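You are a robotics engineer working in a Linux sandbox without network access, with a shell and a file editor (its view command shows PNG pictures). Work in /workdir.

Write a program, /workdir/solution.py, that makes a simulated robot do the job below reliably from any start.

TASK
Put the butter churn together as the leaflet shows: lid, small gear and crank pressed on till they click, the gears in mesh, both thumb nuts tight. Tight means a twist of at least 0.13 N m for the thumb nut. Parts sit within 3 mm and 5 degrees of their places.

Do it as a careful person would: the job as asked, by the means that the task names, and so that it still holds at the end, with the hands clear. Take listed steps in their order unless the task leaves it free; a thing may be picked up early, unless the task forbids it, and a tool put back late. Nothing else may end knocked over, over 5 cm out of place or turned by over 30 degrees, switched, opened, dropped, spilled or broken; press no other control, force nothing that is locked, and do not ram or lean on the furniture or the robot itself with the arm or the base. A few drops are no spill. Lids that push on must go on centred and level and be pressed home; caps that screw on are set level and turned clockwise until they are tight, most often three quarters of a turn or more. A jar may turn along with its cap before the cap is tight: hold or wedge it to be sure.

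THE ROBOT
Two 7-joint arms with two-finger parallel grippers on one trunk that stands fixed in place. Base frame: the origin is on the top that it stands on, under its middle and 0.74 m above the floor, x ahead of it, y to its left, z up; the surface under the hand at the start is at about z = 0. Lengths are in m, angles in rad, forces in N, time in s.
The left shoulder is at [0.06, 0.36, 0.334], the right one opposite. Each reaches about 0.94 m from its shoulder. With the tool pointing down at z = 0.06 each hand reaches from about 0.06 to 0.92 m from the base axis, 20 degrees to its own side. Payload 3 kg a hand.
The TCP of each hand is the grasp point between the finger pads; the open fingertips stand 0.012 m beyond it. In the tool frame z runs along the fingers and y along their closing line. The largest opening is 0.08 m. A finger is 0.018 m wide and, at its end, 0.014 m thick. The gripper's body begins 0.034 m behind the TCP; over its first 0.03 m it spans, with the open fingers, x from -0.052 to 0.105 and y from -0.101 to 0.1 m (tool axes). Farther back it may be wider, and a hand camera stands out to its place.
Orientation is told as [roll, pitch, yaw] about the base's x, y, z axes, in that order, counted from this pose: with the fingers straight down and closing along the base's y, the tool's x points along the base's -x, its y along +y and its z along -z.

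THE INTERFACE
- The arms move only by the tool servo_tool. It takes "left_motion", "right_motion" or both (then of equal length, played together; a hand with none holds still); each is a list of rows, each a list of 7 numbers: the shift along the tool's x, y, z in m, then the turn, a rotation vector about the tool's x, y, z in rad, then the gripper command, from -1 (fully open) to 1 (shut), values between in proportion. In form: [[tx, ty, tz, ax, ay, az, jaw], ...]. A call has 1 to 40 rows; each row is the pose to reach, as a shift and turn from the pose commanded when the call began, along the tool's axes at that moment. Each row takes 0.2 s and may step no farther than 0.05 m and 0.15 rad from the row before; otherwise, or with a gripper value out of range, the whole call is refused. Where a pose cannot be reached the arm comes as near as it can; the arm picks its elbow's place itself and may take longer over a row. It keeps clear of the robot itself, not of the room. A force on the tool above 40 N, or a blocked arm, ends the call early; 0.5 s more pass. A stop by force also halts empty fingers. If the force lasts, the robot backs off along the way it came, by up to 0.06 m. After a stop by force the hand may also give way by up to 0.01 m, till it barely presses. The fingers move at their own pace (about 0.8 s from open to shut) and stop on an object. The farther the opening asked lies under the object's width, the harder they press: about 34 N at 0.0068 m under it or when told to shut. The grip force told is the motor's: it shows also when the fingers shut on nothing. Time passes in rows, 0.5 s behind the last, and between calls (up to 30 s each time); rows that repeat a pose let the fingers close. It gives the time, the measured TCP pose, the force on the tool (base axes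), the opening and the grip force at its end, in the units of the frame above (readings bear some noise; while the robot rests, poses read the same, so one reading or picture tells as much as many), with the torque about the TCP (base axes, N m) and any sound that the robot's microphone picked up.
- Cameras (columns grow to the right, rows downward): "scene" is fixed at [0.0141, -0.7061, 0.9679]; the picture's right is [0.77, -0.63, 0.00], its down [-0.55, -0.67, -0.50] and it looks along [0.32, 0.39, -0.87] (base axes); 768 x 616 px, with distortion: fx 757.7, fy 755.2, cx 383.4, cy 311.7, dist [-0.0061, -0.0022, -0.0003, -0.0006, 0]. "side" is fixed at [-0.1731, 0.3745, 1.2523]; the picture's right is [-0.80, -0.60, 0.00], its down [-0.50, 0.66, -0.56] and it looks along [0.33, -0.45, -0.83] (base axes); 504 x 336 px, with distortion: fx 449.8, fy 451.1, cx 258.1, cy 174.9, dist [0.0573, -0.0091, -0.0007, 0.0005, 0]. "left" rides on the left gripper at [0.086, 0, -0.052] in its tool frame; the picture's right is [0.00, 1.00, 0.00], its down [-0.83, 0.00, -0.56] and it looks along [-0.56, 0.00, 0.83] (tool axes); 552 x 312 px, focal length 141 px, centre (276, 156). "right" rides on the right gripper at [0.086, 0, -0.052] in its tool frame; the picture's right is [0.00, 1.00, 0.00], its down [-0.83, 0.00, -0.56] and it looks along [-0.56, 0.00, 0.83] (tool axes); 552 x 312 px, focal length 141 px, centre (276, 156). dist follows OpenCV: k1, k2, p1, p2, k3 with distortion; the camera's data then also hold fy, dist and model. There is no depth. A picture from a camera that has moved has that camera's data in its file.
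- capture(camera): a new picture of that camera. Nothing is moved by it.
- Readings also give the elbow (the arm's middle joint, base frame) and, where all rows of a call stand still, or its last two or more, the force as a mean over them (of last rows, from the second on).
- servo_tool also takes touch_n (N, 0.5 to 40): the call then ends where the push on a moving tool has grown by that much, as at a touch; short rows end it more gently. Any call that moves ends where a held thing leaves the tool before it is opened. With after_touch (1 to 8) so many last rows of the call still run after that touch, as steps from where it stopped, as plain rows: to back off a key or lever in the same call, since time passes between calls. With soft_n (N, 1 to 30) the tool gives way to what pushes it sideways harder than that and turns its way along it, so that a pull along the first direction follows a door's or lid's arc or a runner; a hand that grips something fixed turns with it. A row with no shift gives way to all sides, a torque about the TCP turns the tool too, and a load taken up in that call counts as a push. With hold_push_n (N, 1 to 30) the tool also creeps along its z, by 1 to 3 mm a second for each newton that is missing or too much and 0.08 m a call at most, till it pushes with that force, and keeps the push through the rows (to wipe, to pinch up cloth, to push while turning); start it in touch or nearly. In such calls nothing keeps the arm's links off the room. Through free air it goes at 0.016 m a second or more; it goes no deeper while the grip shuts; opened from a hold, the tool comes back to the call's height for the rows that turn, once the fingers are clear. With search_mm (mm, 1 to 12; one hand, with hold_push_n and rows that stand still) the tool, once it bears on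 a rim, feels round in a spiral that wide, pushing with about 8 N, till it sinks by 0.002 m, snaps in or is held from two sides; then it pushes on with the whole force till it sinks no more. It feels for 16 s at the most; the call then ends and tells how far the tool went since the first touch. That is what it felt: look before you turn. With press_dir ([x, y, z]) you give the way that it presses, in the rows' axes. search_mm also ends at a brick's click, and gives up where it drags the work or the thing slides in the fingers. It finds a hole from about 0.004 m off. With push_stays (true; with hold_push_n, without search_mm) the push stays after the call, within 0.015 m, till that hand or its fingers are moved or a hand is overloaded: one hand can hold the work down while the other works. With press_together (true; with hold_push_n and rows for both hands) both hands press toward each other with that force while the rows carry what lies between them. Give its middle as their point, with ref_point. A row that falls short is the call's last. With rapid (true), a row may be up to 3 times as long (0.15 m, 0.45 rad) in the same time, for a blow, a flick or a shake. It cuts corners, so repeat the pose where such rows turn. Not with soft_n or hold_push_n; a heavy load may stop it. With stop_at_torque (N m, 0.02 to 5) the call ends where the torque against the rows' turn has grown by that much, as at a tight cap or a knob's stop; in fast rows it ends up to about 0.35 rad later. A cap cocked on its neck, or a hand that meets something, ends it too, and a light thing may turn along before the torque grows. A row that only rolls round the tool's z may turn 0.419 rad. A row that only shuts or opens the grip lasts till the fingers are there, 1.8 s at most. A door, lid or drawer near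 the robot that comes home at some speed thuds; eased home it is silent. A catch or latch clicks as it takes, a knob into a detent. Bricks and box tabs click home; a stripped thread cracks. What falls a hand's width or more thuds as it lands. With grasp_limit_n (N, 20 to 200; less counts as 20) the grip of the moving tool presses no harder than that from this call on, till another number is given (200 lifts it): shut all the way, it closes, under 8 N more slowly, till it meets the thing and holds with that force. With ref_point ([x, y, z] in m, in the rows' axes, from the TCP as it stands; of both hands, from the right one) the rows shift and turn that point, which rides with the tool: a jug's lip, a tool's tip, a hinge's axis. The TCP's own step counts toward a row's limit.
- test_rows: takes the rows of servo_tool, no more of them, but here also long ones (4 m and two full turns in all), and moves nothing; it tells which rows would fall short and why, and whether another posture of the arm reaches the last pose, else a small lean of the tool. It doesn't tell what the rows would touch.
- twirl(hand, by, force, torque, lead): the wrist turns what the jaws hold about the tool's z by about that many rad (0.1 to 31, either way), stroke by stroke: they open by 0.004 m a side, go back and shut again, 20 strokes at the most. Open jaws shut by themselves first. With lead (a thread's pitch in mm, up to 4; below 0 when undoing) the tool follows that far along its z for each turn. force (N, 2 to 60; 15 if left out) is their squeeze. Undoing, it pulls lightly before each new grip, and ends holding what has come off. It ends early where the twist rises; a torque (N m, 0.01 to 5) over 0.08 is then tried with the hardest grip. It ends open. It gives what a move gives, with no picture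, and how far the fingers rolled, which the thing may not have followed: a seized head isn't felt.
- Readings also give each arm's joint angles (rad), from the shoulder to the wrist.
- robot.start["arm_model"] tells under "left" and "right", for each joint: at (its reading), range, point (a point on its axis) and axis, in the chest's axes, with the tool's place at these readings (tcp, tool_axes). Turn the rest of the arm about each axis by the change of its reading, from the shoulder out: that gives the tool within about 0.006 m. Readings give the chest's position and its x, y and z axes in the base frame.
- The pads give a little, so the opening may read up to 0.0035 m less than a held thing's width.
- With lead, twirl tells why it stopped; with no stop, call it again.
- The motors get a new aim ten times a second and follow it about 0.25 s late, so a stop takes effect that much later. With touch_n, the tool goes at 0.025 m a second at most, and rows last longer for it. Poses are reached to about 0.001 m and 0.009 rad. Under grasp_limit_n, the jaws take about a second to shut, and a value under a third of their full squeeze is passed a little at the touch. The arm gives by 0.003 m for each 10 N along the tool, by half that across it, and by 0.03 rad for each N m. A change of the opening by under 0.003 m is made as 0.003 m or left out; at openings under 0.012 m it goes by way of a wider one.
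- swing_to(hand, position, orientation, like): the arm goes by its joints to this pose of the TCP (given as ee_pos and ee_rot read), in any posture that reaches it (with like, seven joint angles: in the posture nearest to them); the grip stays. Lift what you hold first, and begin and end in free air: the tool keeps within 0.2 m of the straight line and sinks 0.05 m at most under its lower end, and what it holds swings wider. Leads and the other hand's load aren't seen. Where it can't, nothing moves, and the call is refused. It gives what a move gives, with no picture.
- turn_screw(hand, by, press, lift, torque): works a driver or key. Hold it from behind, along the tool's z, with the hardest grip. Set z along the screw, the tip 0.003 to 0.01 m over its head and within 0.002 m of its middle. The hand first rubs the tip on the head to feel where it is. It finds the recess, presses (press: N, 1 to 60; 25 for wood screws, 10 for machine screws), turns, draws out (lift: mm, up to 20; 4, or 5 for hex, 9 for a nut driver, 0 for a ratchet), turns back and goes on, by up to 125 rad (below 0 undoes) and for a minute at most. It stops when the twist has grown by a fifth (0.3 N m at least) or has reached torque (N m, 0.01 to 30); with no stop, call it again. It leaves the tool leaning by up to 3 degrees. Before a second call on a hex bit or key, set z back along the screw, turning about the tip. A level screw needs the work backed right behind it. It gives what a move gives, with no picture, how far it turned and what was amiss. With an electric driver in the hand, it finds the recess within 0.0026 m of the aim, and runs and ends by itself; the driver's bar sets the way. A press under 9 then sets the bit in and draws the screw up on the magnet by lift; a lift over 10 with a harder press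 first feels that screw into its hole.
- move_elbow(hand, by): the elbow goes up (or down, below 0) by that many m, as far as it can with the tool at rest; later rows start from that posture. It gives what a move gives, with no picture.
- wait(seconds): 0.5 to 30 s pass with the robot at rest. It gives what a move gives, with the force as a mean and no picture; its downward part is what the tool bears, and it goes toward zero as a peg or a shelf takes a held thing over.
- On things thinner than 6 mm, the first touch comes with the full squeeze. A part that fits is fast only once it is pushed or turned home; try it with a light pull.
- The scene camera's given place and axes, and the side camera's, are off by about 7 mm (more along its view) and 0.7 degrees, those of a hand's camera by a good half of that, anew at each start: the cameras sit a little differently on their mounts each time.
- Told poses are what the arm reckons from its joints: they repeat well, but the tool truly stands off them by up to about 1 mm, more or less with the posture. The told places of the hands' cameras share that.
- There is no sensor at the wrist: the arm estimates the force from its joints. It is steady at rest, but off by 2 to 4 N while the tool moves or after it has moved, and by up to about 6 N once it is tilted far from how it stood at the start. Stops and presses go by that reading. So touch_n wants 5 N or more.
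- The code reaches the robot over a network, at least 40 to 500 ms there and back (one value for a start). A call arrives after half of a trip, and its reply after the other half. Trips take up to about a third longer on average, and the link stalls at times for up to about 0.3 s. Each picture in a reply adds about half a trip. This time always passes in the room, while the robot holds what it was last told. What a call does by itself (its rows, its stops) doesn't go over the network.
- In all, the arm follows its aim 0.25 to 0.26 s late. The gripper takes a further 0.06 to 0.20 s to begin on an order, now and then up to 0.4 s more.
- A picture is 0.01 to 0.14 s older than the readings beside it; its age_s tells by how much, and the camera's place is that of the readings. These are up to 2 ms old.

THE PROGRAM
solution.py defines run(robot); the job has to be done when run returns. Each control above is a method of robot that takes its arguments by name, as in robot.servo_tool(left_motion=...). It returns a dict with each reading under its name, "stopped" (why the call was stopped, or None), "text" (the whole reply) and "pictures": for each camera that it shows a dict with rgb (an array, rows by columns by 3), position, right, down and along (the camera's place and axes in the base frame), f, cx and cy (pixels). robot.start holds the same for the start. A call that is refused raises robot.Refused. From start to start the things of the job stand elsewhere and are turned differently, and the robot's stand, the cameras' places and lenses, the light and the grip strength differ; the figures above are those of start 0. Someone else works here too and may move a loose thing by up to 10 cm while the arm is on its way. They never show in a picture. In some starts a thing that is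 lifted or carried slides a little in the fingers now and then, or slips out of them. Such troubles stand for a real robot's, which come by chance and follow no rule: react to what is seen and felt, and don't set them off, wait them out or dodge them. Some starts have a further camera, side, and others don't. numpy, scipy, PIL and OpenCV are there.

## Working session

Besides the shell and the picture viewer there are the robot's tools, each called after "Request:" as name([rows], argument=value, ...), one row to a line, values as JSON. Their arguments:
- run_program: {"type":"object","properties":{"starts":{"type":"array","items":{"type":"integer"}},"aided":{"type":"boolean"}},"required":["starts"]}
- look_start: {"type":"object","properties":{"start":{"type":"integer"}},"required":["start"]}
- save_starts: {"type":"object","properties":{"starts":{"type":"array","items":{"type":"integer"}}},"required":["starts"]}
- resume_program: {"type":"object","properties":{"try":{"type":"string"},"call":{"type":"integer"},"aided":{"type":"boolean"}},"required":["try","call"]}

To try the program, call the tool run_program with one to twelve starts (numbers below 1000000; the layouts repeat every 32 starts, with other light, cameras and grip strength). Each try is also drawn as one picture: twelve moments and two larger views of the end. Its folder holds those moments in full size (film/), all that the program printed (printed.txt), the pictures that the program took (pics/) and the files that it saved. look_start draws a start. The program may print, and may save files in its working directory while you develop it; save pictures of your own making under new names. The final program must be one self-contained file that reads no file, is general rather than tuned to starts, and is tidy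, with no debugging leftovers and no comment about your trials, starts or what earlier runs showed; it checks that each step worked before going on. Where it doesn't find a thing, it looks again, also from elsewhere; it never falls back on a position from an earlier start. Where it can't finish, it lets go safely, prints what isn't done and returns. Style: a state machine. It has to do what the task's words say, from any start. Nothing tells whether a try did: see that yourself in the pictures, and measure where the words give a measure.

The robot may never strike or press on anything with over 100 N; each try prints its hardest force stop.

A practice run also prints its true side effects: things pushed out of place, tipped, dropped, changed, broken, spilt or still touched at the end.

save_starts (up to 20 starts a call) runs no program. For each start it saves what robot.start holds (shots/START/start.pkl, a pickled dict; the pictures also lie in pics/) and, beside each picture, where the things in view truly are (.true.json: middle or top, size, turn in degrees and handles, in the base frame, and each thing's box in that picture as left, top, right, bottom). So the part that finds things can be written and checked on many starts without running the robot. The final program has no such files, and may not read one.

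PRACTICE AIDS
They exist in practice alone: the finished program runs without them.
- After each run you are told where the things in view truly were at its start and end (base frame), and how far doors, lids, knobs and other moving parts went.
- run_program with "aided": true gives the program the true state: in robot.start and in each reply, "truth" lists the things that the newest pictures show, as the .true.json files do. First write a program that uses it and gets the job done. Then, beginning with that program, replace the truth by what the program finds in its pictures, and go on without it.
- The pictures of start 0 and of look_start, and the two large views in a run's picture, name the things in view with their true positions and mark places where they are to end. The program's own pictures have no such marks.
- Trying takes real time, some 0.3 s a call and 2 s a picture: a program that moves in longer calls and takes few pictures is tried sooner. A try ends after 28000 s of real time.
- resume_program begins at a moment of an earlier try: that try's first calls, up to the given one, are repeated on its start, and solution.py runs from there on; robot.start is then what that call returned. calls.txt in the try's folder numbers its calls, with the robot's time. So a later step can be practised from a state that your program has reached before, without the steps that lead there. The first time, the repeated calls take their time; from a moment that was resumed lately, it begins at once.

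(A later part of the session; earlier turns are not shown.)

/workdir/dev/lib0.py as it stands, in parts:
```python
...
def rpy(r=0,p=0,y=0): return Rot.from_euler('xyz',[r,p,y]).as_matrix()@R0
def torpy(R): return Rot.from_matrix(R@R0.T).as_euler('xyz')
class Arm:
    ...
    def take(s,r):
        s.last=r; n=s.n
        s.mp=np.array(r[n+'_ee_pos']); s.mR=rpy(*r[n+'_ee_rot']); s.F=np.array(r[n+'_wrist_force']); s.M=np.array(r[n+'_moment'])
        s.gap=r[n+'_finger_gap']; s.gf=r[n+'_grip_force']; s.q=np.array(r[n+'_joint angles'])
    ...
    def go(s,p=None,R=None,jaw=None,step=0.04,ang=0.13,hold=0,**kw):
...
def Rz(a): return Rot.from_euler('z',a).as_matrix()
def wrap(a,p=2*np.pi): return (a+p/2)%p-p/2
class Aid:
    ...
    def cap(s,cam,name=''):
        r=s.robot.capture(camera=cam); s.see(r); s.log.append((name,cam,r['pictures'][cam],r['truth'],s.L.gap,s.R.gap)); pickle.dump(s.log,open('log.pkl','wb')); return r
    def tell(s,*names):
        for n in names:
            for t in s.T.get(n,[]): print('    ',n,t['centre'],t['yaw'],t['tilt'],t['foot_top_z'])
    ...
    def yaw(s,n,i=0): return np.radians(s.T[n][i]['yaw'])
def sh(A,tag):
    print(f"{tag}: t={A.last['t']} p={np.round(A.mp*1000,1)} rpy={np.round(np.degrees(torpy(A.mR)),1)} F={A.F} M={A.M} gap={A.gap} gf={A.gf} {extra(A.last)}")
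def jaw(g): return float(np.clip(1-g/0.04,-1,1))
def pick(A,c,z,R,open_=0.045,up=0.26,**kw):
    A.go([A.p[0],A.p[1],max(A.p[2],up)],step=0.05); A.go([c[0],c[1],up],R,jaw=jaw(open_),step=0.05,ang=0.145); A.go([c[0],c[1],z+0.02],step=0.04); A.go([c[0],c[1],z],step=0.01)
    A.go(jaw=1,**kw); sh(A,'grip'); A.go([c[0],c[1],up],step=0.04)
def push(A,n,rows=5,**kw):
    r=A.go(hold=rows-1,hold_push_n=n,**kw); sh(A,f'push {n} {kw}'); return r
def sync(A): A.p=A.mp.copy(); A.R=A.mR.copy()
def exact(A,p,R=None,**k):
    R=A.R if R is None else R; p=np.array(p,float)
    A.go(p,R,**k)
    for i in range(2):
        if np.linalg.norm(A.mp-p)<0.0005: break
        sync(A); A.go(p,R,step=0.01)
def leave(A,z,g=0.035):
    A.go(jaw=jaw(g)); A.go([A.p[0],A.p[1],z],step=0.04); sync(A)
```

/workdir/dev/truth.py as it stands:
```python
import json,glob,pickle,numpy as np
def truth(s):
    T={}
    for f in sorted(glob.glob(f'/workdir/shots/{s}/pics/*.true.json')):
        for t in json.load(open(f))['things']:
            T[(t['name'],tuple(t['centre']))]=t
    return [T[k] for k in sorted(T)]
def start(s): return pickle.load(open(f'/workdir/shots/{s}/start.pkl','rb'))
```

Request:
resume_program(try="011_start28", call=118, aided=true)

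```text
start 28: the program ran to its end; ended at 333 s after 21 calls; force stops 0; side effects: none; picture: runs/012_start28/film.png
truly, at the start (base frame, m): butter churn jar middle [0.237, -0.006, 0.063], turned -173.0 degrees; maple paddle middle [0.312, 0.494, 0.074], turned 115.0 degrees; large gear middle [0.494, 0.283, 0.029], turned 149.0 degrees; gear bridge middle [0.21, -0.154, 0.005], turned -66.0 degrees; black sleeve middle [0.488, 0.05, 0.016], turned -161.0 degrees; black sleeve middle [0.102, 0.024, 0.016], turned -124.0 degrees; butter churn lid middle [0.406, -0.167, 0.034], turned -61.0 degrees; small gear middle [0.379, 0.205, 0.008], turned 114.0 degrees; thumb nut middle [0.298, -0.294, 0.007], turned 51.0 degrees; thumb nut middle [0.23, -0.285, 0.007], turned 145.0 degrees; butter churn crank middle [0.376, 0.013, 0.012], turned 56.0 degrees; butter churn leaflet middle [0.643, -0.007, 0.133], turned -89.0 degrees
truly, at the end (base frame, m): butter churn jar middle [0.237, -0.009, 0.063], turned -175.0 degrees; maple paddle middle [0.237, -0.009, 0.082], turned 47.0 degrees; large gear middle [0.272, -0.02, 0.171], turned 151.0 degrees; gear bridge middle [0.257, -0.016, 0.167], turned -109.0 degrees; black sleeve middle [0.224, -0.049, 0.146], turned -121.0 degrees; black sleeve middle [0.251, 0.031, 0.146], turned -86.0 degrees; butter churn lid middle [0.237, -0.009, 0.151], turned -108.0 degrees; small gear middle [0.237, -0.009, 0.151], turned 114.0 degrees; thumb nut middle [0.224, -0.049, 0.178], turned 156.0 degrees; thumb nut middle [0.23, -0.285, 0.007], turned 145.0 degrees; butter churn crank middle [0.376, 0.013, 0.012], turned 56.0 degrees; butter churn leaflet middle [0.644, -0.007, 0.133], turned -89.0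 degrees
dict_keys(['butter churn jar', 'maple paddle', 'large gear', 'gear bridge', 'black sleeve', 'butter churn lid', 'small gear', 'thumb nut', 'butter churn crank', 'butter churn leaflet'])
grip: t=177.6 p=[ 297.4 -294.1   14.9] rpy=[-1.000e-01  0.000e+00 -1.051e+02] F=[ 1.3 -1.1  0.4] M=[0.19 0.02 0.01] gap=0.0238 gf=44.7 stops so far: 1, the hardest at 40 N
     thumb nut [0.226, -0.047, 0.2] 52.0 0 [0.193, 0.206]
     thumb nut [0.23, -0.285, 0.007] 145.0 0 [0.0, 0.013]
nut touch: t=186.4 p=[225.4 -47.8 191.9] rpy=[ 1.000e-01  1.000e-01 -1.048e+02] F=[ 1.5 -0.1  1.3] M=[-0.03  0.2  -0.02] gap=0.0238 gf=44.1 stops so far: 1, the hardest at 40 N | stopped in row 8 (left hand): the force on the tool changed by as much as was asked; the commanded pose now lies on the row's line, as far along as the tool got
     thumb nut [0.226, -0.047, 0.184] 52.0 0 [0.177, 0.19]
     thumb nut [0.23, -0.285, 0.007] 145.0 0 [0.0, 0.013]
twirl: t=229.1 p=[226.4 -48.8 188.7] rpy=[1.000e-01 3.000e-01 1.073e+02] F=[ 2.  -0.2 -0.2] M=[0.1  0.29 0.03] gap=0.0378 gf=0.1 stops so far: 1, the hardest at 40 N | fingers rolled: 12.008 | strokes: 5
     thumb nut [0.225, -0.048, 0.182] 90.0 0 [0.175, 0.188]
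     thumb nut [0.23, -0.285, 0.007] 145.0 0 [0.0, 0.013]
     butter churn jar [0.236, -0.007, 0.063] -173.0 0 [0.0, 0.125]
     butter churn lid [0.236, -0.007, 0.151] -106.0 0 [0.117, 0.185]
twirl: t=280.7 p=[225.6 -48.5 185.6] rpy=[  0.2  -0.5 140. ] F=[ 0.5 -0.2 -0.6] M=[ 0.01  0.05 -0.01] gap=0.0378 gf=0.3 stops so far: 1, the hardest at 40 N | fingers rolled: 12.008 | strokes: 5
     thumb nut [0.226, -0.048, 0.18] 124.0 0 [0.173, 0.186]
     thumb nut [0.23, -0.285, 0.007] 145.0 0 [0.0, 0.013]
     butter churn jar [0.237, -0.008, 0.063] -173.0 0 [0.0, 0.125]
     butter churn lid [0.237, -0.008, 0.151] -105.0 0 [0.117, 0.185]
twirl: t=332.4 p=[224.5 -48.9 183.5] rpy=[ -0.3  -0.2 171.7] F=[ 0.9 -2.2 -0.2] M=[ 0.28  0.06 -0.04] gap=0.0378 gf=0.2 stops so far: 1, the hardest at 40 N | fingers rolled: 12.008 | strokes: 5
     thumb nut [0.224, -0.049, 0.178] 156.0 0 [0.171, 0.184]
     thumb nut [0.23, -0.285, 0.007] 145.0 0 [0.0, 0.013]
     butter churn jar [0.237, -0.009, 0.063] -175.0 0 [0.0, 0.125]
     butter churn lid [0.237, -0.009, 0.151] -108.0 0 [0.117, 0.185]
```

```bash
cd /workdir; cat runs/012_start28/printed.txt
```

```text
dict_keys(['butter churn jar', 'maple paddle', 'large gear', 'gear bridge', 'black sleeve', 'butter churn lid', 'small gear', 'thumb nut', 'butter churn crank', 'butter churn leaflet'])
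grip: t=177.6 p=[ 297.4 -294.1   14.9] rpy=[-1.000e-01  0.000e+00 -1.051e+02] F=[ 1.3 -1.1  0.4] M=[0.19 0.02 0.01] gap=0.0238 gf=44.7 stops so far: 1, the hardest at 40 N
     thumb nut [0.226, -0.047, 0.2] 52.0 0 [0.193, 0.206]
     thumb nut [0.23, -0.285, 0.007] 145.0 0 [0.0, 0.013]
nut touch: t=186.4 p=[225.4 -47.8 191.9] rpy=[ 1.000e-01  1.000e-01 -1.048e+02] F=[ 1.5 -0.1  1.3] M=[-0.03  0.2  -0.02] gap=0.0238 gf=44.1 stops so far: 1, the hardest at 40 N | stopped in row 8 (left hand): the force on the tool changed by as much as was asked; the commanded pose now lies on the row's line, as far along as the tool got
     thumb nut [0.226, -0.047, 0.184] 52.0 0 [0.177, 0.19]
     thumb nut [0.23, -0.285, 0.007] 145.0 0 [0.0, 0.013]
twirl: t=229.1 p=[226.4 -48.8 188.7] rpy=[1.000e-01 3.000e-01 1.073e+02] F=[ 2.  -0.2 -0.2] M=[0.1  0.29 0.03] gap=0.0378 gf=0.1 stops so far: 1, the hardest at 40 N | fingers rolled: 12.008 | strokes: 5
     thumb nut [0.225, -0.048, 0.182] 90.0 0 [0.175, 0.188]
     thumb nut [0.23, -0.285, 0.007] 145.0 0 [0.0, 0.013]
     butter churn jar [0.236, -0.007, 0.063] -173.0 0 [0.0, 0.125]
     butter churn lid [0.236, -0.007, 0.151] -106.0 0 [0.117, 0.185]
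twirl: t=280.7 p=[225.6 -48.5 185.6] rpy=[  0.2  -0.5 140. ] F=[ 0.5 -0.2 -0.6] M=[ 0.01  0.05 -0.01] gap=0.0378 gf=0.3 stops so far: 1, the hardest at 40 N | fingers rolled: 12.008 | strokes: 5
     thumb nut [0.226, -0.048, 0.18] 124.0 0 [0.173, 0.186]
     thumb nut [0.23, -0.285, 0.007] 145.0 0 [0.0, 0.013]
     butter churn jar [0.237, -0.008, 0.063] -173.0 0 [0.0, 0.125]
     butter churn lid [0.237, -0.008, 0.151] -105.0 0 [0.117, 0.185]
twirl: t=332.4 p=[224.5 -48.9 183.5] rpy=[ -0.3  -0.2 171.7] F=[ 0.9 -2.2 -0.2] M=[ 0.28  0.06 -0.04] gap=0.0378 gf=0.2 stops so far: 1, the hardest at 40 N | fingers rolled: 12.008 | strokes: 5
     thumb nut [0.224, -0.049, 0.178] 156.0 0 [0.171, 0.184]
     thumb nut [0.23, -0.285, 0.007] 145.0 0 [0.0, 0.013]
     butter churn jar [0.237, -0.009, 0.063] -175.0 0 [0.0, 0.125]
     butter churn lid [0.237, -0.009, 0.151] -108.0 0 [0.117, 0.185]
```

```bash
cd /workdir; python3 -c "
import sys; sys.path.insert(0,'dev')
from truth import start
import numpy as np
np.set_printoptions(precision=4,suppress=True)
st=start(0); import pprint; pprint.pprint(st['arm_model']); print(st.keys())
"; cat > dev/ex8.py <<'E'
def rollrows(a0,a1,z,jw,step=0.415):
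    n=max(1,int(np.ceil(abs(a1-a0)/step))); return [[0,0,z,0,0,float(a0+(a1-a0)*k/n),jw] for k in range(1,n+1)]
def run(robot):
    a=Aid(robot); L=a.L; sync(L); a.cap('scene'); print(a.T.keys())
    j=np.array([0.2366,-0.0067,0]); ly=np.radians(-105.2)
    at=lambda x,y:j+Rz(ly)@[x,y,0]
    D=np.radians
    a.R.go([0.3,-0.65,0.4],step=0.05)
    pick(L,[0.298,-0.294],0.0155,rpy(0,0,D(-105)),up=0.23,open_=0.045)
    if L.gap<0.01: return
    s=at(0.042,0)
    L.go([s[0],s[1],0.23],rpy(0,0,D(-105)),step=0.05)
    key="left joints allow a turn about the tool's z of"
    lim=L.last[key]; print(lim)
    b=min(lim)+0.1
    r=robot.servo_tool(left_motion=rollrows(0,b,0,1)); L.take(r); sync(L); R=rpy(0,0,torpy(L.R)[2])
    exact(L,[s[0],s[1],0.208],R); sh(L,'over'); print(L.q, L.last[key])
    L.go([s[0],s[1],0.180],step=0.003,touch_n=8); sh(L,'nut touch'); a.cap('left','nut touch'); a.tell('thumb nut')
    sync(L); op=jaw(0.033); S=5.39
    for i in range(6):
        rows=[[0,0,0,0,0,0,1],[0,0,0.0012,0,0,0,1]]+rollrows(0,S,0.0012,1)
        r=robot.servo_tool(left_motion=rows,stop_at_torque=0.3,grasp_limit_n=25); L.take(r); sh(L,'stroke'); print(L.q)
        if r['stopped']: break
        rows=[[0,0,0,0,0,0,op]]+rollrows(0,-S,0,op)+[[0,0,-0.0003,0,0,-S,op]]
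        r=robot.servo_tool(left_motion=rows); L.take(r); sh(L,'back'); print(L.q)
    a.cap('left','fast'); a.tell('thumb nut','butter churn jar','butter churn lid')
    r=robot.servo_tool(left_motion=[[0,0,0,0,0,0,1],[0,0,0.002,0,0,0,1]]+rollrows(0,3,0.002,1),stop_at_torque=0.15); L.take(r); sh(L,'stroke')
    r=robot.servo_tool(left_motion=[[0,0,0,0,0,0,op]]+rollrows(0,-3,0,op)+[[0,0,-0.0015,0,0,-3,op]]); L.take(r); sh(L,'back')
    r=robot.servo_tool(left_motion=[[0,0,0,0,0,0,1],[0,0,0.003,0,0,0,1]]); L.take(r); sh(L,'shut')
    r=robot.servo_tool(left_motion=rollrows(0,4.8,0,1,0.12),stop_at_torque=0.1); L.take(r); sh(L,'slow')
    a.cap('left','slow'); a.tell('thumb nut','butter churn jar','butter churn lid')
    for i in range(8):
        r=robot.servo_tool(left_motion=rollrows(0,0.04,0,1)); L.take(r); sh(L,'step')
    a.cap('left','tight'); a.tell('thumb nut','butter churn jar','butter churn lid')
    L.jaw=1; sync(L); leave(L,0.26,0.04); sh(L,'free'); a.cap('left','nut on'); a.tell('thumb nut','butter churn jar','butter churn lid')
E
cat dev/lib0.py dev/ex8.py > solution.py
```

```text
{'left': {'at': [0.57788,
                 0.55152,
                 0.07016,
                 1.37253,
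                 -0.03962,
                 1.21911,
                 0.65083],
          'axis': [[0.0, 0.0, -1.0],
                   [0.5462, 0.8376, 0.0],
                   [-0.4389, 0.2862, -0.8517],
                   [0.595, 0.8029, -0.0368],
                   [-0.7466, 0.569, 0.3447],
                   [0.6063, 0.7953, 0.0003],
                   [-0.0001, -0.0004, 1.0]],
          'point': [[0.06, 0.36, 0.0],
                    [0.06, 0.36, 0.0],
                    [0.1987, 0.2695, 0.2692],
                    [0.2543, 0.2264, 0.2261],
                    [0.5655, -0.0067, 0.1711],
                    [0.5655, -0.0067, 0.1711],
                    [0.6355, -0.0601, 0.0641]],
          'range': [[-2.86234, 2.86234],
                    [-1.72788, 1.72788],
                    [-2.86234, 2.86234],
                    [0.10472, 3.03687],
                    [-2.86234, 2.86234],
                    [-0.57596, 3.12414],
                    [-3.64774, 2.07694]],
          'slides': [False, False, False, False, False, False, False],
          'tcp': [0.6355, -0.06, -0.0359],
          'tool_axes': [[-1.0, 0.0005, -0.0001],
                        [0.0005, 1.0, 0.0004],
                        [0.0001, 0.0004, -1.0]]},
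 'right': {'at': [-0.28431,
                  -0.46845,
                  0.00105,
                  2.40349,
                  0.00087,
                  1.20445,
                  -0.28239],
           'axis': [[0.0, 0.0, 1.0],
                    [0.2805, 0.9599, 0.0],
                    [-0.4333, 0.1266, 0.8923],
                    [0.2796, 0.9601, -0.0004],
                    [0.8971, -0.2614, -0.3562],
                    [0.2799, 0.96, 0.0003],
                    [0.0022, -0.0003, -1.0]],
           'point': [[0.06, -0.36, 0.0],
                     [0.06, -0.36, 0.0],
                     [-0.0769, -0.32, 0.282],
                     [-0.0062, -0.3406, 0.3192],
                     [0.3665, -0.4491, 0.2595],
                     [0.3665, -0.4491, 0.2595],
                     [0.4512, -0.4738, 0.1527]],
           'range': [[-2.86234, 2.86234],
                     [-1.72788, 1.72788],
                     [-2.86234, 2.86234],
                     [0.10472, 3.03687],
                     [-2.86234, 2.86234],
                     [-0.57596, 3.12414],
                     [-3.64774, 2.07694]],
           'slides': [False, False, False, False, False, False, False],
           'tcp': [0.4514, -0.4738, 0.0527],
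           'tool_axes': [[-1.0, 0.0013, -0.0022],
                         [0.0013, 1.0, -0.0003],
                         [0.0022, -0.0003, -1.0]]}}
dict_keys(['stopped', 'text', 't', 'left_ee_pos', 'left_ee_rot', 'left_wrist_force', 'left_moment', 'left_finger_gap', 'left_grip_force', 'left_joint angles', 'left_elbow', 'right_ee_pos', 'right_ee_rot', 'right_wrist_force', 'right_moment', 'right_finger_gap', 'right_grip_force', 'right_joint angles', 'right_elbow', 'chest position', 'chest axes', 'pictures', 'arm_model'])
```

Request:
resume_program(try="011_start28", call=118, aided=true)

```text
start 28: the program ran to its end; ended at 260 s after 45 calls; force stops 0; side effects: none; picture: runs/013_start28/film.png
truly, at the start (base frame, m): butter churn jar middle [0.237, -0.006, 0.063], turned -173.0 degrees; maple paddle middle [0.312, 0.494, 0.074], turned 115.0 degrees; large gear middle [0.494, 0.283, 0.029], turned 149.0 degrees; gear bridge middle [0.21, -0.154, 0.005], turned -66.0 degrees; black sleeve middle [0.488, 0.05, 0.016], turned -161.0 degrees; black sleeve middle [0.102, 0.024, 0.016], turned -124.0 degrees; butter churn lid middle [0.406, -0.167, 0.034], turned -61.0 degrees; small gear middle [0.379, 0.205, 0.008], turned 114.0 degrees; thumb nut middle [0.298, -0.294, 0.007], turned 51.0 degrees; thumb nut middle [0.23, -0.285, 0.007], turned 145.0 degrees; butter churn crank middle [0.376, 0.013, 0.012], turned 56.0 degrees; butter churn leaflet middle [0.643, -0.007, 0.133], turned -89.0 degrees
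truly, at the end (base frame, m): butter churn jar middle [0.237, -0.007, 0.063], turned -173.0 degrees; maple paddle middle [0.237, -0.007, 0.082], turned 50.0 degrees; large gear middle [0.272, -0.016, 0.171], turned 155.0 degrees; gear bridge middle [0.257, -0.013, 0.166], turned -105.0 degrees; black sleeve middle [0.225, -0.047, 0.146], turned -118.0 degrees; black sleeve middle [0.248, 0.034, 0.146], turned -83.0 degrees; butter churn lid middle [0.237, -0.007, 0.151], turned -105.0 degrees; small gear middle [0.237, -0.007, 0.151], turned 117.0 degrees; thumb nut middle [0.226, -0.047, 0.179], turned -76.0 degrees; thumb nut middle [0.23, -0.285, 0.007], turned 145.0 degrees; butter churn crank middle [0.376, 0.013, 0.012], turned 56.0 degrees; butter churn leaflet middle [0.644, -0.007, 0.133], turned -89.0 degrees
.3 -0.3 48.3] F=[-0.9  2.5  6.7] M=[0.1  0.03 0.  ] gap=0.0238 gf=25.8 stops so far: 1, the hardest at 40 N
slow: t=250.1 p=[226.  -47.3 193.2] rpy=[ 0.  -0.5 11.8] F=[0.8 0.6 0.4] M=[-0.03  0.1   0.08] gap=0.0234 gf=25.6 stops so far: 1, the hardest at 40 N | stopped in row 6 (left hand): the torque grew by the amount asked; the commanded pose is now the measured one
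     thumb nut [0.226, -0.047, 0.179] -58.0 0 [0.172, 0.185]
     thumb nut [0.23, -0.285, 0.007] 145.0 0 [0.0, 0.013]
     butter churn jar [0.237, -0.007, 0.063] -173.0 0 [0.0, 0.125]
     butter churn lid [0.237, -0.007, 0.151] -105.0 0 [0.117, 0.185]
step: t=251.2 p=[226.  -47.3 193.2] rpy=[ 0.  -0.5  9.6] F=[ 1.7 -0.5  0.2] M=[0.13 0.13 0.03] gap=0.0234 gf=25.4 stops so far: 1, the hardest at 40 N
step: t=252.1 p=[226.  -47.3 193.2] rpy=[ 0.  -0.4  7.3] F=[3.  1.  1.3] M=[-0.01  0.25 -0.02] gap=0.0234 gf=25.2 stops so far: 1, the hardest at 40 N
step: t=253.0 p=[226.  -47.3 193.2] rpy=[ 0.  -0.4  4.9] F=[ 0.7  0.5 -0.4] M=[0.04 0.06 0.03] gap=0.0234 gf=25.2 stops so far: 1, the hardest at 40 N
step: t=253.8 p=[226.  -47.4 193.2] rpy=[ 0.  -0.4  2.7] F=[0.5 0.1 0. ] M=[0.01 0.01 0.03] gap=0.0234 gf=25.2 stops so far: 1, the hardest at 40 N
step: t=254.7 p=[226.  -47.4 193.2] rpy=[ 0.  -0.4  0.5] F=[ 1.8 -0.2 -1.2] M=[0.01 0.13 0.03] gap=0.0234 gf=25.4 stops so far: 1, the hardest at 40 N
step: t=255.5 p=[226.  -47.4 193.2] rpy=[ 0.  -0.4 -1.8] F=[ 0.3 -0.8 -0.8] M=[ 0.08 -0.07 -0.01] gap=0.0234 gf=25.5 stops so far: 1, the hardest at 40 N
step: t=256.4 p=[226.  -47.4 193.2] rpy=[ 0.  -0.4 -4.2] F=[ 0.8  0.7 -0.9] M=[-0.09 -0.07  0.02] gap=0.0234 gf=25.2 stops so far: 1, the hardest at 40 N
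step: t=257.3 p=[226.  -47.4 193.1] rpy=[ 0.  -0.4 -6.4] F=[0.9 0.  1.2] M=[ 0.01 -0.09  0.07] gap=0.0234 gf=25.7 stops so far: 1, the hardest at 40 N
     thumb nut [0.226, -0.047, 0.179] -76.0 0 [0.172, 0.185]
     thumb nut [0.23, -0.285, 0.007] 145.0 0 [0.0, 0.013]
     butter churn jar [0.237, -0.007, 0.063] -173.0 0 [0.0, 0.125]
     butter churn lid [0.237, -0.007, 0.151] -105.0 0 [0.117, 0.185]
free: t=259.9 p=[225.8 -47.5 260.5] rpy=[ 0.  -0.5 -6.4] F=[ 1.4  0.  -0.6] M=[-0.04  0.19  0.08] gap=0.0396 gf=0.1 stops so far: 1, the hardest at 40 N
     thumb nut [0.226, -0.047, 0.179] -76.0 0 [0.172, 0.185]
     thumb nut [0.23, -0.285, 0.007] 145.0 0 [0.0, 0.013]
     butter churn jar [0.237, -0.007, 0.063] -173.0 0 [0.0, 0.125]
     butter churn lid [0.237, -0.007, 0.151] -105.0 0 [0.117, 0.185]
```

```bash
cd /workdir; sed 's/stops so far: 1, the hardest at 40 N//' runs/013_start28/printed.txt | head -50
```

```text
dict_keys(['butter churn jar', 'maple paddle', 'large gear', 'gear bridge', 'black sleeve', 'butter churn lid', 'small gear', 'thumb nut', 'butter churn crank', 'butter churn leaflet'])
grip: t=177.6 p=[ 297.6 -294.3   15.7] rpy=[-1.000e-01  0.000e+00 -1.051e+02] F=[ 1.4 -1.   1. ] M=[ 0.19  0.03 -0.02] gap=0.0238 gf=43.8 
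[3.142, -2.793]
over: t=186.0 p=[225.8 -47.3 208.2] rpy=[-0.1 -0.5 48.6] F=[ 1.1 -0.1 -2.1] M=[ 0.02  0.15 -0.02] gap=0.0238 gf=44.1 
[ 1.049 -0.126  0.14   2.571  0.012  0.696  2.026] [5.76, 0.0]
nut touch: t=187.7 p=[225.7 -47.5 199.3] rpy=[-0.1 -0.5 48.6] F=[ 0.5 -0.2  0.7] M=[ 0.09  0.05 -0.01] gap=0.0238 gf=44.1  | stopped in row 5 (left hand): the force on the tool changed by as much as was asked; the commanded pose now lies on the row's line, as far along as the tool got
     thumb nut [0.225, -0.048, 0.19] -155.0 1 [0.184, 0.197]
     thumb nut [0.23, -0.285, 0.007] 145.0 0 [0.0, 0.013]
stroke: t=192.1 p=[225.4 -47.1 198.4] rpy=[-0.1 -0.  99.9] F=[ 1.1 -0.9 -1. ] M=[ 0.11  0.06 -0.02] gap=0.0241 gf=27.2 
[ 1.358 -0.105 -0.175  2.58  -0.033  0.665 -3.33 ]
back: t=196.0 p=[225.7 -47.  198.8] rpy=[-0.3 -0.4 48.4] F=[ 1.3  0.1 -0.1] M=[ 0.05  0.16 -0.05] gap=0.0331 gf=0.1 
[ 1.035 -0.105  0.154  2.58   0.012  0.665  2.023]
stroke: t=201.8 p=[225.5 -47.  198. ] rpy=[ 0.   0.  99.3] F=[0.5 0.5 2.6] M=[0.03 0.07 0.07] gap=0.0238 gf=26.1 
[ 1.342 -0.103 -0.161  2.58  -0.026  0.663 -3.346]
back: t=205.7 p=[225.9 -46.9 196.9] rpy=[ 0.  -0.4 48.4] F=[ 1.3 -1.5 -0.2] M=[0.08 0.   0.17] gap=0.0328 gf=0.0 
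[ 1.035 -0.099  0.152  2.578  0.012  0.665  2.023]
stroke: t=209.9 p=[225.6 -46.9 196.2] rpy=[-0.1  0.1 99.6] F=[ 0.6 -0.4 -0.7] M=[0.08 0.13 0.06] gap=0.0234 gf=25.6 
[ 1.351 -0.099 -0.169  2.583 -0.03   0.656 -3.339]
back: t=213.8 p=[225.8 -47.  196.4] rpy=[-0.1 -0.4 48.7] F=[-0.5 -0.4 -1.6] M=[ 0.02 -0.05  0.02] gap=0.0335 gf=0.0 
[ 1.033 -0.099  0.155  2.58   0.012  0.66   2.028]
stroke: t=218.5 p=[225.6 -47.  195.4] rpy=[-0.2 -0.2 99.4] F=[ 1.2 -1.  -0.2] M=[0.05 0.11 0.07] gap=0.0238 gf=25.5 
[ 1.344 -0.096 -0.161  2.58  -0.031  0.66  -3.339]
back: t=222.4 p=[225.9 -47.  195.3] rpy=[-0.1 -0.3 48.5] F=[ 1.6 -1.  -0.4] M=[0.08 0.03 0.09] gap=0.0335 gf=0.1 
[ 1.049 -0.096  0.138  2.581  0.012  0.656  2.023]
stroke: t=226.6 p=[225.6 -46.9 194.7] rpy=[-0.2  0.  99.4] F=[0.6 0.  0. ] M=[0.08 0.   0.03] gap=0.0238 gf=25.6 
[ 1.227 -0.094 -0.042  2.583 -0.01   0.653 -3.355]
back: t=230.5 p=[225.8 -46.8 195.1] rpy=[-0.1 -0.4 48.5] F=[ 0.5 -1.5 -0.4] M=[ 0.2   0.05 -0.04] gap=0.0328 gf=0.1 
[ 0.946 -0.098  0.243  2.581  0.026  0.656  2.014]
stroke: t=235.4 p=[225.7 -46.7 194.2] rpy=[-0.1  0.  99.5] F=[1.7 0.  3.2] M=[0.12 0.12 0.07] gap=0.0234 gf=26.0 
[ 1.267 -0.094 -0.084  2.583 -0.017  0.653 -3.349]
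back: t=239.2 p=[226.  -46.8 194.6] rpy=[-0.3 -0.3 48.5] F=[ 0.5  0.3 -0.2] M=[-0.01  0.04  0.05] gap=0.0335 gf=0.0 
[ 0.993 -0.096  0.194  2.583  0.019  0.651  2.018]
     thumb nut [0.226, -0.047, 0.179] 150.0 0 [0.173, 0.186]
     thumb nut [0.23, -0.285, 0.007] 145.0 0 [0.0, 0.013]
     butter churn jar [0.237, -0.007, 0.063] -173.0 0 [0.0, 0.125]
     butter churn lid [0.237, -0.007, 0.151] -105.0 0 [0.117, 0.185]
stroke: t=243.1 p=[225.6 -47.7 193.6] rpy=[ 1.000e-01  2.000e-01 -1.236e+02] F=[0.8 3.  4. ] M=[-0.05  0.1   0.03] gap=0.0234 gf=26.0 
back: t=246.3 p=[226.1 -47.3 193.4] rpy=[-0.3 -0.3 48.4] F=[ 0.8  0.1 -0.8] M=[ 0.01  0.03 -0.01] gap=0.0335 gf=0.0 
shut: t=248.0 p=[225.9 -47.3 193.4] rpy=[-0.3 -0.3 48.3] F=[-0.9  2.5  6.7] M=[0.1  0.03 0.  ] gap=0.0238 gf=25.8 
slow: t=250.1 p=[226.  -47.3 193.2] rpy=[ 0.  -0.5 11.8] F=[0.8 0.6 0.4] M=[-0.03  0.1   0.08] gap=0.0234 gf=25.6  | stopped in row 6 (left hand): the torque grew by the amount asked; the commanded pose is now the measured one
     thumb nut [0.226, -0.047, 0.179] -58.0 0 [0.172, 0.185]
     thumb nut [0.23, -0.285, 0.007] 145.0 0 [0.0, 0.013]
     butter churn jar [0.237, -0.007, 0.063] -173.0 0 [0.0, 0.125]
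     butter churn lid [0.237, -0.007, 0.151] -105.0 0 [0.117, 0.185]
step: t=251.2 p=[226.  -47.3 193.2] rpy=[ 0.  -0.5  9.6] F=[ 1.7 -0.5  0.2] M=[0.13 0.13 0.03] gap=0.0234 gf=25.4 
step: t=252.1 p=[226.  -47.3 193.2] rpy=[ 0.  -0.4  7.3] F=[3.  1.  1.3] M=[-0.01  0.25 -0.02] gap=0.0234 gf=25.2 
step: t=253.0 p=[226.  -47.3 193.2] rpy=[ 0.  -0.4  4.9] F=[ 0.7  0.5 -0.4] M=[0.04 0.06 0.03] gap=0.0234 gf=25.2 
step: t=253.8 p=[226.  -47.4 193.2] rpy=[ 0.  -0.4  2.7] F=[0.5 0.1 0. ] M=[0.01 0.01 0.03] gap=0.0234 gf=25.2 
step: t=254.7 p=[226.  -47.4 193.2] rpy=[ 0.  -0.4  0.5] F=[ 1.8 -0.2 -1.2] M=[0.01 0.13 0.03] gap=0.0234 gf=25.4 
step: t=255.5 p=[226.  -47.4 193.2] rpy=[ 0.  -0.4 -1.8] F=[ 0.3 -0.8 -0.8] M=[ 0.08 -0.07 -0.01] gap=0.0234 gf=25.5 
```

```bash
cd /workdir; tail -5 runs/013_start28/calls.txt; cat > dev/ex9.py <<'E'
def rollrows(a0,a1,z,jw,step=0.415):
    n=max(1,int(np.ceil(abs(a1-a0)/step))); return [[0,0,z,0,0,float(a0+(a1-a0)*k/n),jw] for k in range(1,n+1)]
def run(robot):
    a=Aid(robot); L=a.L; sync(L); a.cap('scene'); print(a.T.keys())
    D=np.radians; op=jaw(0.033); L.jaw=op
    def rv(rows,tag,**k):
        r=robot.servo_tool(left_motion=rows,**k); L.take(r); sh(L,tag); return r
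    def look(t): a.cap('left',t); a.tell('thumb nut','butter churn jar')
    L.go([0.2258,-0.047,0.1875],rpy(0,0,D(48)),hold=1); sh(L,'at'); print(L.last['text'])
    for k in range(3):
        rv([[0,0,0,0,0,0,1]],'shut',grasp_limit_n=200)
        r=rv([[0,0,0,0,0,0,1]]*4+rollrows(0,5.3,0,1,0.2),'turn',stop_at_torque=0.3,hold_push_n=15); look('turn')
        if r['stopped']: break
        rv([[0,0,0,0,0,0,op]],'open'); sync(L); z=L.mp[2]
        rv(rollrows(0,-5.3,0,op),'back'); sync(L); L.go([0.2258,-0.047,0.1872],rpy(0,0,D(48)))
    rv([[0,0,0,0,0,0,1]]*4,'press',hold_push_n=20,push_stays=True)
    for i in range(8):
        rv(rollrows(0,0.05,0,1)*3,'step',hold_push_n=20)
        if i%2: look('step')
    L.jaw=1; sync(L); leave(L,0.26,0.04); sh(L,'free'); look('nut on')
    # crank
    y=D(56); c=np.array([0.376,0.013,0]); ex=Rz(y)@[1,0,0]; ek=Rz(y)@[0,-1,0]
    knob=c+ex*0.028+ek*0.009
    R1=rpy(0,D(-15),D(146)); P=knob+[0,0,0.0115]
    L.go([P[0],P[1],0.26],rpy(0,0,D(-90)),step=0.05); L.go(R=rpy(0,0,D(-170))); L.go(R=R1,jaw=jaw(0.045)); L.go(P-R1[:,2]*0.06); a.cap('left','crank pre'); exact(L,P-R1[:,2]*0.004,step=0.01); L.go(jaw=1); sh(L,'knob')
    L.go(L.p+[0,0,0.1]); a.cap('left','crank held'); a.tell('butter churn crank')
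    R2=rpy(0,D(57),D(159)); Q=np.array([0.45,0.22,0.1])
    L.go(Q,R2); sh(L,'turned'); print(L.q); a.cap('left','crank turned'); a.tell('butter churn crank')
    L.go([Q[0],Q[1],0.045]); L.go([Q[0],Q[1],0.02],step=0.004,touch_n=6); sh(L,'stand'); a.cap('left','crank down'); a.tell('butter churn crank')
    L.go(jaw=jaw(0.04)); L.go(L.p+[0,0,0.1]); sync(L);  a.cap('left','crank stands'); a.tell('butter churn crank')
    L.go(L.p+[0,0,0.05],rpy(0,0,D(-120))); a.cap('left','crank stands'); a.tell('butter churn crank')
    c=a.c('butter churn crank'); y=a.yaw('butter churn crank'); hub=c-Rz(y)@[0.0295,0,0]
    yy=wrap(y-D(-100),np.pi)+D(-100)
    pick(L,hub,0.016,rpy(0,0,yy),up=0.25,open_=0.04); a.cap('left','crank held'); a.tell('butter churn crank','large gear')
    g=a.c('large gear')
    L.go([g[0],g[1],0.25]); exact(L,[g[0],g[1],0.225]); a.cap('left','crank over'); a.tell('butter churn crank','large gear')
    L.go([g[0],g[1],0.2],step=0.004,touch_n=8); sh(L,'crank touch'); a.cap('left','crank touch'); a.tell('butter churn crank','large gear')
    for n in (10,20,30):
        push(L,n,8); a.cap('left','crank push'); a.tell('butter churn crank','large gear')
    leave(L,0.28); a.cap('left','crank on'); a.tell('butter churn crank','large gear')
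E
cat dev/lib0.py dev/ex9.py > solution.py
```

```text
159 257.3 s servo_tool
160 257.4 s capture
161 258.7 s servo_tool
162 259.9 s servo_tool
163 260.1 s capture
```

Request:
resume_program(try="013_start28", call=161, aided=true)

```text
start 28: the program ran to its end; ended at 354 s after 71 calls; force stops 0; side effects: none; picture: runs/014_start28/film.png
truly, at the start (base frame, m): butter churn jar middle [0.237, -0.006, 0.063], turned -173.0 degrees; maple paddle middle [0.312, 0.494, 0.074], turned 115.0 degrees; large gear middle [0.494, 0.283, 0.029], turned 149.0 degrees; gear bridge middle [0.21, -0.154, 0.005], turned -66.0 degrees; black sleeve middle [0.488, 0.05, 0.016], turned -161.0 degrees; black sleeve middle [0.102, 0.024, 0.016], turned -124.0 degrees; butter churn lid middle [0.406, -0.167, 0.034], turned -61.0 degrees; small gear middle [0.379, 0.205, 0.008], turned 114.0 degrees; thumb nut middle [0.298, -0.294, 0.007], turned 51.0 degrees; thumb nut middle [0.23, -0.285, 0.007], turned 145.0 degrees; butter churn crank middle [0.376, 0.013, 0.012], turned 56.0 degrees; butter churn leaflet middle [0.643, -0.007, 0.133], turned -89.0 degrees
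truly, at the end (base frame, m): butter churn jar middle [0.208, 0.025, 0.063], turned 174.0 degrees; maple paddle middle [0.208, 0.025, 0.082], turned 31.0 degrees; large gear middle [0.239, 0.007, 0.171], turned 140.0 degrees; gear bridge middle [0.226, 0.015, 0.167], turned -119.0 degrees; black sleeve middle [0.188, -0.013, 0.146], turned -132.0 degrees; black sleeve middle [0.228, 0.061, 0.146], turned -98.0 degrees; butter churn lid middle [0.208, 0.025, 0.151], turned -118.0 degrees; small gear middle [0.208, 0.025, 0.151], turned 97.0 degrees; thumb nut middle [0.188, -0.012, 0.178], turned -97.0 degrees; thumb nut middle [0.23, -0.285, 0.007], turned 145.0 degrees; butter churn crank middle [0.45, 0.017, 0.012], turned -163.0 degrees; butter churn leaflet middle [0.644, -0.007, 0.133], turned -89.0 degrees
 1.187  2.812 -2.855  0.853 -1.635]
     butter churn crank [0.435, 0.181, 0.09] 66.0 14 [0.068, 0.112]
stand: t=320.4 p=[446.3 206.1  97.3] rpy=[ -0.5  51.1 157.8] F=[ 0.6 -1.  -1.7] M=[ 0.17 -0.08  0.17] gap=0.0209 gf=44.4 left hand out of reach, approached as far as the arm can: row 2 (row 2: joint 5 at its end (1 is at the shoulder); short by 0.005 m and 0.0 rad) | stops so far: 1, the hardest at 40 N
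     butter churn crank [0.435, 0.181, 0.086] 65.0 15 [0.064, 0.109]
     butter churn crank [0.416, 0.198, 0.012] 80.0 81 [-0.004, 0.028]
     butter churn crank [0.416, 0.198, 0.012] 80.0 81 [-0.004, 0.028]
grip: t=333.7 p=[411.5 168.1  15.6] rpy=[   0.5   -0.2 -100.2] F=[ 1.7 -1.8  0.4] M=[0.22 0.15 0.  ] gap=0.0158 gf=43.4 stops so far: 1, the hardest at 40 N
     butter churn crank [0.403, 0.199, 0.245] 80.0 91 [0.234, 0.257]
     large gear [0.239, 0.008, 0.171] 139.0 1 [0.142, 0.2]
     butter churn crank [0.232, 0.038, 0.22] 80.0 90 [0.209, 0.232]
     large gear [0.239, 0.008, 0.171] 139.0 1 [0.142, 0.2]
crank touch: t=343.6 p=[238.3   7.6 214.6] rpy=[  0.    0.1 -99.7] F=[ 1.1  0.9 -0.5] M=[-0.23  0.14  0.1 ] gap=0.0158 gf=43.7 stops so far: 1, the hardest at 40 N | stopped in row 5 (left hand): the force on the tool changed by as much as was asked; the commanded pose now lies on the row's line, as far along as the tool got
     butter churn crank [0.232, 0.038, 0.21] 80.0 90 [0.199, 0.222]
     large gear [0.239, 0.008, 0.171] 139.0 0 [0.142, 0.199]
push 10 {}: t=346.1 p=[238.2   7.5 214.6] rpy=[ -0.1  -0.1 -99.7] F=[-0.7 -0.4  7.4] M=[-0.09  0.08  0.09] gap=0.0158 gf=43.8 stops so far: 1, the hardest at 40 N
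     butter churn crank [0.232, 0.038, 0.21] 80.0 90 [0.199, 0.221]
     large gear [0.239, 0.008, 0.171] 139.0 0 [0.142, 0.199]
push 20 {}: t=348.6 p=[239.    6.6 214.6] rpy=[ -0.1  -0.1 -99.7] F=[-1.5  2.2 18.5] M=[0.03 0.13 0.11] gap=0.0158 gf=44.4 heard: pop | stops so far: 1, the hardest at 40 N
     butter churn crank [0.232, 0.037, 0.21] 80.0 90 [0.199, 0.221]
     large gear [0.239, 0.007, 0.171] 139.0 1 [0.142, 0.199]
push 30 {}: t=351.1 p=[239.    6.4 214.5] rpy=[ -0.1  -0.2 -99.7] F=[-1.2  3.  28.8] M=[0.15 0.21 0.04] gap=0.0158 gf=43.7 stops so far: 1, the hardest at 40 N
     butter churn crank [0.232, 0.036, 0.21] 80.0 90 [0.199, 0.221]
     large gear [0.24, 0.007, 0.171] 140.0 1 [0.142, 0.199]
     butter churn crank [0.45, 0.017, 0.012] -163.0 81 [-0.004, 0.028]
     large gear [0.239, 0.007, 0.171] 140.0 0 [0.142, 0.199]
```

```bash
cd /workdir; sed 's/stops so far: 1, the hardest at 40 N//' runs/014_start28/printed.txt | grep -v "0.23, -0.285" | head -120
```

```text
dict_keys(['butter churn jar', 'maple paddle', 'large gear', 'gear bridge', 'black sleeve', 'butter churn lid', 'small gear', 'thumb nut', 'butter churn crank', 'butter churn leaflet'])
at: t=261.4 p=[226.1 -47.6 188. ] rpy=[ 0.3 -0.2 48. ] F=[ 0.7 -0.9 -0.5] M=[0.13 0.07 0.13] gap=0.0346 gf=0.0 
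t: 261.4
left_ee_pos: [0.2261, -0.0476, 0.188]
left_ee_rot: [0.005, -0.003, 0.838]
left_wrist_force: [0.7, -0.9, -0.5]
left_moment: [0.13, 0.07, 0.13]
left_finger_gap: 0.0346
left_grip_force: 0.0
left_joint angles: [0.845, -0.079, 0.344, 2.58, 0.042, 0.642, 1.991]
left_elbow: [0.074, 0.3023, 0.655]
right_ee_pos: [0.2996, -0.65, 0.3999]
right_ee_rot: [0.0, 0.0, 0.0]
right_wrist_force: [-0.2, 0.9, 1.2]
right_moment: [0.0, -0.1, 0.05]
right_finger_gap: 0.0799
right_grip_force: 0.1
right_joint angles: [-0.288, -0.66, -0.483, 2.442, -0.298, 1.314, -0.602]
right_elbow: [-0.081, -0.3581, 0.628]
left joints allow a turn about the tool's z of: [5.585, 0.0]
chest position: [0.0001, -0.0002, 0.3339]
chest axes: [[1.0, 0.0, 0.0], [0.0, 1.0, 0.0], [0.0, 0.0, 1.0]]

shut: t=262.6 p=[225.9 -47.5 188. ] rpy=[ 0.2 -0.2 47.9] F=[ 0.   0.5 -0.5] M=[0.07 0.07 0.13] gap=0.0238 gf=43.4 
turn: t=269.5 p=[225.8 -47.5 186.6] rpy=[-1.000e-01  1.000e-01  1.043e+02] F=[-0.8  3.7 13.6] M=[0.03 0.38 0.06] gap=0.0238 gf=43.9 
     thumb nut [0.226, -0.048, 0.178] -20.0 0 [0.171, 0.184]
     butter churn jar [0.237, -0.007, 0.063] -172.0 0 [0.0, 0.125]
open: t=271.2 p=[225.8 -47.5 186.6] rpy=[-1.000e-01  1.000e-01  1.043e+02] F=[ 1.8 -0.7 -1.4] M=[0.13 0.16 0.03] gap=0.0328 gf=0.0 
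back: t=274.9 p=[226.4 -47.6 181.1] rpy=[-0.1 -0.1 48.3] F=[ 0.8 -3.3  1.5] M=[0.02 0.03 0.01] gap=0.0335 gf=0.1 
shut: t=277.1 p=[225.1 -46.6 186.7] rpy=[ 0.2  0.2 47.6] F=[ 1.3 -1.4 -0.4] M=[-0.01  0.13 -0.07] gap=0.0 gf=34.1 
turn: t=279.6 p=[224.2 -48.7 148.4] rpy=[ 0.4 -0.4 33.9] F=[-0.9 -2.   0.6] M=[ 0.22 -0.02  0.11] gap=0.0 gf=34.0  | stopped in row 6 (left hand): the torque grew by the amount asked; the commanded pose is now the measured one
     thumb nut [0.185, -0.043, 0.178] -14.0 0 [0.171, 0.184]
     butter churn jar [0.193, -0.002, 0.063] -168.0 0 [0.0, 0.125]
press: t=281.2 p=[224.2 -48.8 147.1] rpy=[ 0.7 -0.3 33.8] F=[-1.4  2.6 18.5] M=[0.4  0.3  0.08] gap=0.0 gf=33.7 
step: t=282.5 p=[223.8 -49.4 146.8] rpy=[ 0.6 -0.3 31.5] F=[-2.   0.9 17.9] M=[0.45 0.26 0.29] gap=0.0 gf=34.1 
step: t=283.7 p=[223.7 -49.2 146.8] rpy=[ 0.5 -0.4 28.7] F=[-5.4  1.5 20.1] M=[0.47 0.02 0.38] gap=0.0 gf=33.8 
     thumb nut [0.185, -0.041, 0.178] -16.0 0 [0.171, 0.185]
     butter churn jar [0.194, 0.0, 0.063] -171.0 0 [0.0, 0.125]
step: t=285.2 p=[223.1 -49.  146.7] rpy=[ 0.3 -0.5 26. ] F=[-5.5  0.6 18.8] M=[ 0.56 -0.05  0.39] gap=0.0 gf=34.3 
step: t=286.4 p=[223.4 -48.3 146.7] rpy=[ 0.5 -0.4 22.9] F=[-5.9  1.6 19.1] M=[ 0.41 -0.06  0.26] gap=0.0 gf=33.9 
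     thumb nut [0.186, -0.036, 0.178] -22.0 0 [0.172, 0.185]
     butter churn jar [0.199, 0.004, 0.063] -177.0 0 [0.0, 0.126]
step: t=288.0 p=[223.4 -48.2 146.7] rpy=[ 0.6 -0.4 20. ] F=[-5.1  3.4 21.6] M=[ 0.55 -0.09  0.2 ] gap=0.0 gf=33.5 
step: t=289.3 p=[223.7 -48.5 146.8] rpy=[ 0.8 -0.4 17.2] F=[-3.4  4.4 19.6] M=[0.52 0.11 0.19] gap=0.0 gf=34.1 
     thumb nut [0.188, -0.033, 0.178] -28.0 1 [0.172, 0.185]
     butter churn jar [0.204, 0.007, 0.063] 178.0 1 [0.0, 0.127]
step: t=290.7 p=[223.9 -48.5 146.9] rpy=[ 0.8 -0.4 14. ] F=[-6.1  4.1 21.5] M=[ 0.58 -0.03  0.16] gap=0.0 gf=34.4 
step: t=292.0 p=[223.9 -48.4 146.8] rpy=[ 0.8 -0.4 11.5] F=[-3.3  6.2 19. ] M=[0.3  0.14 0.18] gap=0.0 gf=34.2 
     thumb nut [0.19, -0.029, 0.179] -34.0 1 [0.172, 0.185]
     butter churn jar [0.21, 0.009, 0.064] 172.0 1 [0.0, 0.128]
free: t=295.9 p=[224.3 -47.  253. ] rpy=[ 0.1  0.1 10.9] F=[ 0.6  0.6 -1.2] M=[-0.01  0.01 -0.05] gap=0.04 gf=0.1 
     thumb nut [0.188, -0.012, 0.178] -97.0 0 [0.171, 0.184]
     butter churn jar [0.207, 0.025, 0.063] 174.0 0 [0.0, 0.125]
knob: t=311.7 p=[400.   31.2  15.5] rpy=[  0.2 -14.8 146. ] F=[ 0.9 -0.2 -0.6] M=[ 0.06  0.04 -0.03] gap=0.0209 gf=43.6 
     butter churn crank [0.376, 0.014, 0.112] 56.0 81 [0.096, 0.128]
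turned: t=318.2 p=[446.1 207.  101.4] rpy=[ -0.6  51.7 157.9] F=[ 0.8 -0.8 -1.4] M=[ 0.07 -0.03  0.14] gap=0.0209 gf=44.3 left hand out of reach, approached as far as the arm can: row 10 (row 10: joint 5 at its end (1 is at the shoulder); short by 0.015 m and 0.105 rad) | 
[-1.494  1.295  1.187  2.812 -2.855  0.853 -1.635]
     butter churn crank [0.435, 0.181, 0.09] 66.0 14 [0.068, 0.112]
stand: t=320.4 p=[446.3 206.1  97.3] rpy=[ -0.5  51.1 157.8] F=[ 0.6 -1.  -1.7] M=[ 0.17 -0.08  0.17] gap=0.0209 gf=44.4 left hand out of reach, approached as far as the arm can: row 2 (row 2: joint 5 at its end (1 is at the shoulder); short by 0.005 m and 0.0 rad) | 
     butter churn crank [0.435, 0.181, 0.086] 65.0 15 [0.064, 0.109]
     butter churn crank [0.416, 0.198, 0.012] 80.0 81 [-0.004, 0.028]
     butter churn crank [0.416, 0.198, 0.012] 80.0 81 [-0.004, 0.028]
grip: t=333.7 p=[411.5 168.1  15.6] rpy=[   0.5   -0.2 -100.2] F=[ 1.7 -1.8  0.4] M=[0.22 0.15 0.  ] gap=0.0158 gf=43.4 
     butter churn crank [0.403, 0.199, 0.245] 80.0 91 [0.234, 0.257]
     large gear [0.239, 0.008, 0.171] 139.0 1 [0.142, 0.2]
     butter churn crank [0.232, 0.038, 0.22] 80.0 90 [0.209, 0.232]
     large gear [0.239, 0.008, 0.171] 139.0 1 [0.142, 0.2]
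crank touch: t=343.6 p=[238.3   7.6 214.6] rpy=[  0.    0.1 -99.7] F=[ 1.1  0.9 -0.5] M=[-0.23  0.14  0.1 ] gap=0.0158 gf=43.7  | stopped in row 5 (left hand): the force on the tool changed by as much as was asked; the commanded pose now lies on the row's line, as far along as the tool got
     butter churn crank [0.232, 0.038, 0.21] 80.0 90 [0.199, 0.222]
     large gear [0.239, 0.008, 0.171] 139.0 0 [0.142, 0.199]
push 10 {}: t=346.1 p=[238.2   7.5 214.6] rpy=[ -0.1  -0.1 -99.7] F=[-0.7 -0.4  7.4] M=[-0.09  0.08  0.09] gap=0.0158 gf=43.8 
     butter churn crank [0.232, 0.038, 0.21] 80.0 90 [0.199, 0.221]
     large gear [0.239, 0.008, 0.171] 139.0 0 [0.142, 0.199]
push 20 {}: t=348.6 p=[239.    6.6 214.6] rpy=[ -0.1  -0.1 -99.7] F=[-1.5  2.2 18.5] M=[0.03 0.13 0.11] gap=0.0158 gf=44.4 heard: pop | 
     butter churn crank [0.232, 0.037, 0.21] 80.0 90 [0.199, 0.221]
     large gear [0.239, 0.007, 0.171] 139.0 1 [0.142, 0.199]
push 30 {}: t=351.1 p=[239.    6.4 214.5] rpy=[ -0.1  -0.2 -99.7] F=[-1.2  3.  28.8] M=[0.15 0.21 0.04] gap=0.0158 gf=43.7 
     butter churn crank [0.232, 0.036, 0.21] 80.0 90 [0.199, 0.221]
     large gear [0.24, 0.007, 0.171] 140.0 1 [0.142, 0.199]
     butter churn crank [0.45, 0.017, 0.012] -163.0 81 [-0.004, 0.028]
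     large gear [0.239, 0.007, 0.171] 140.0 0 [0.142, 0.199]
```

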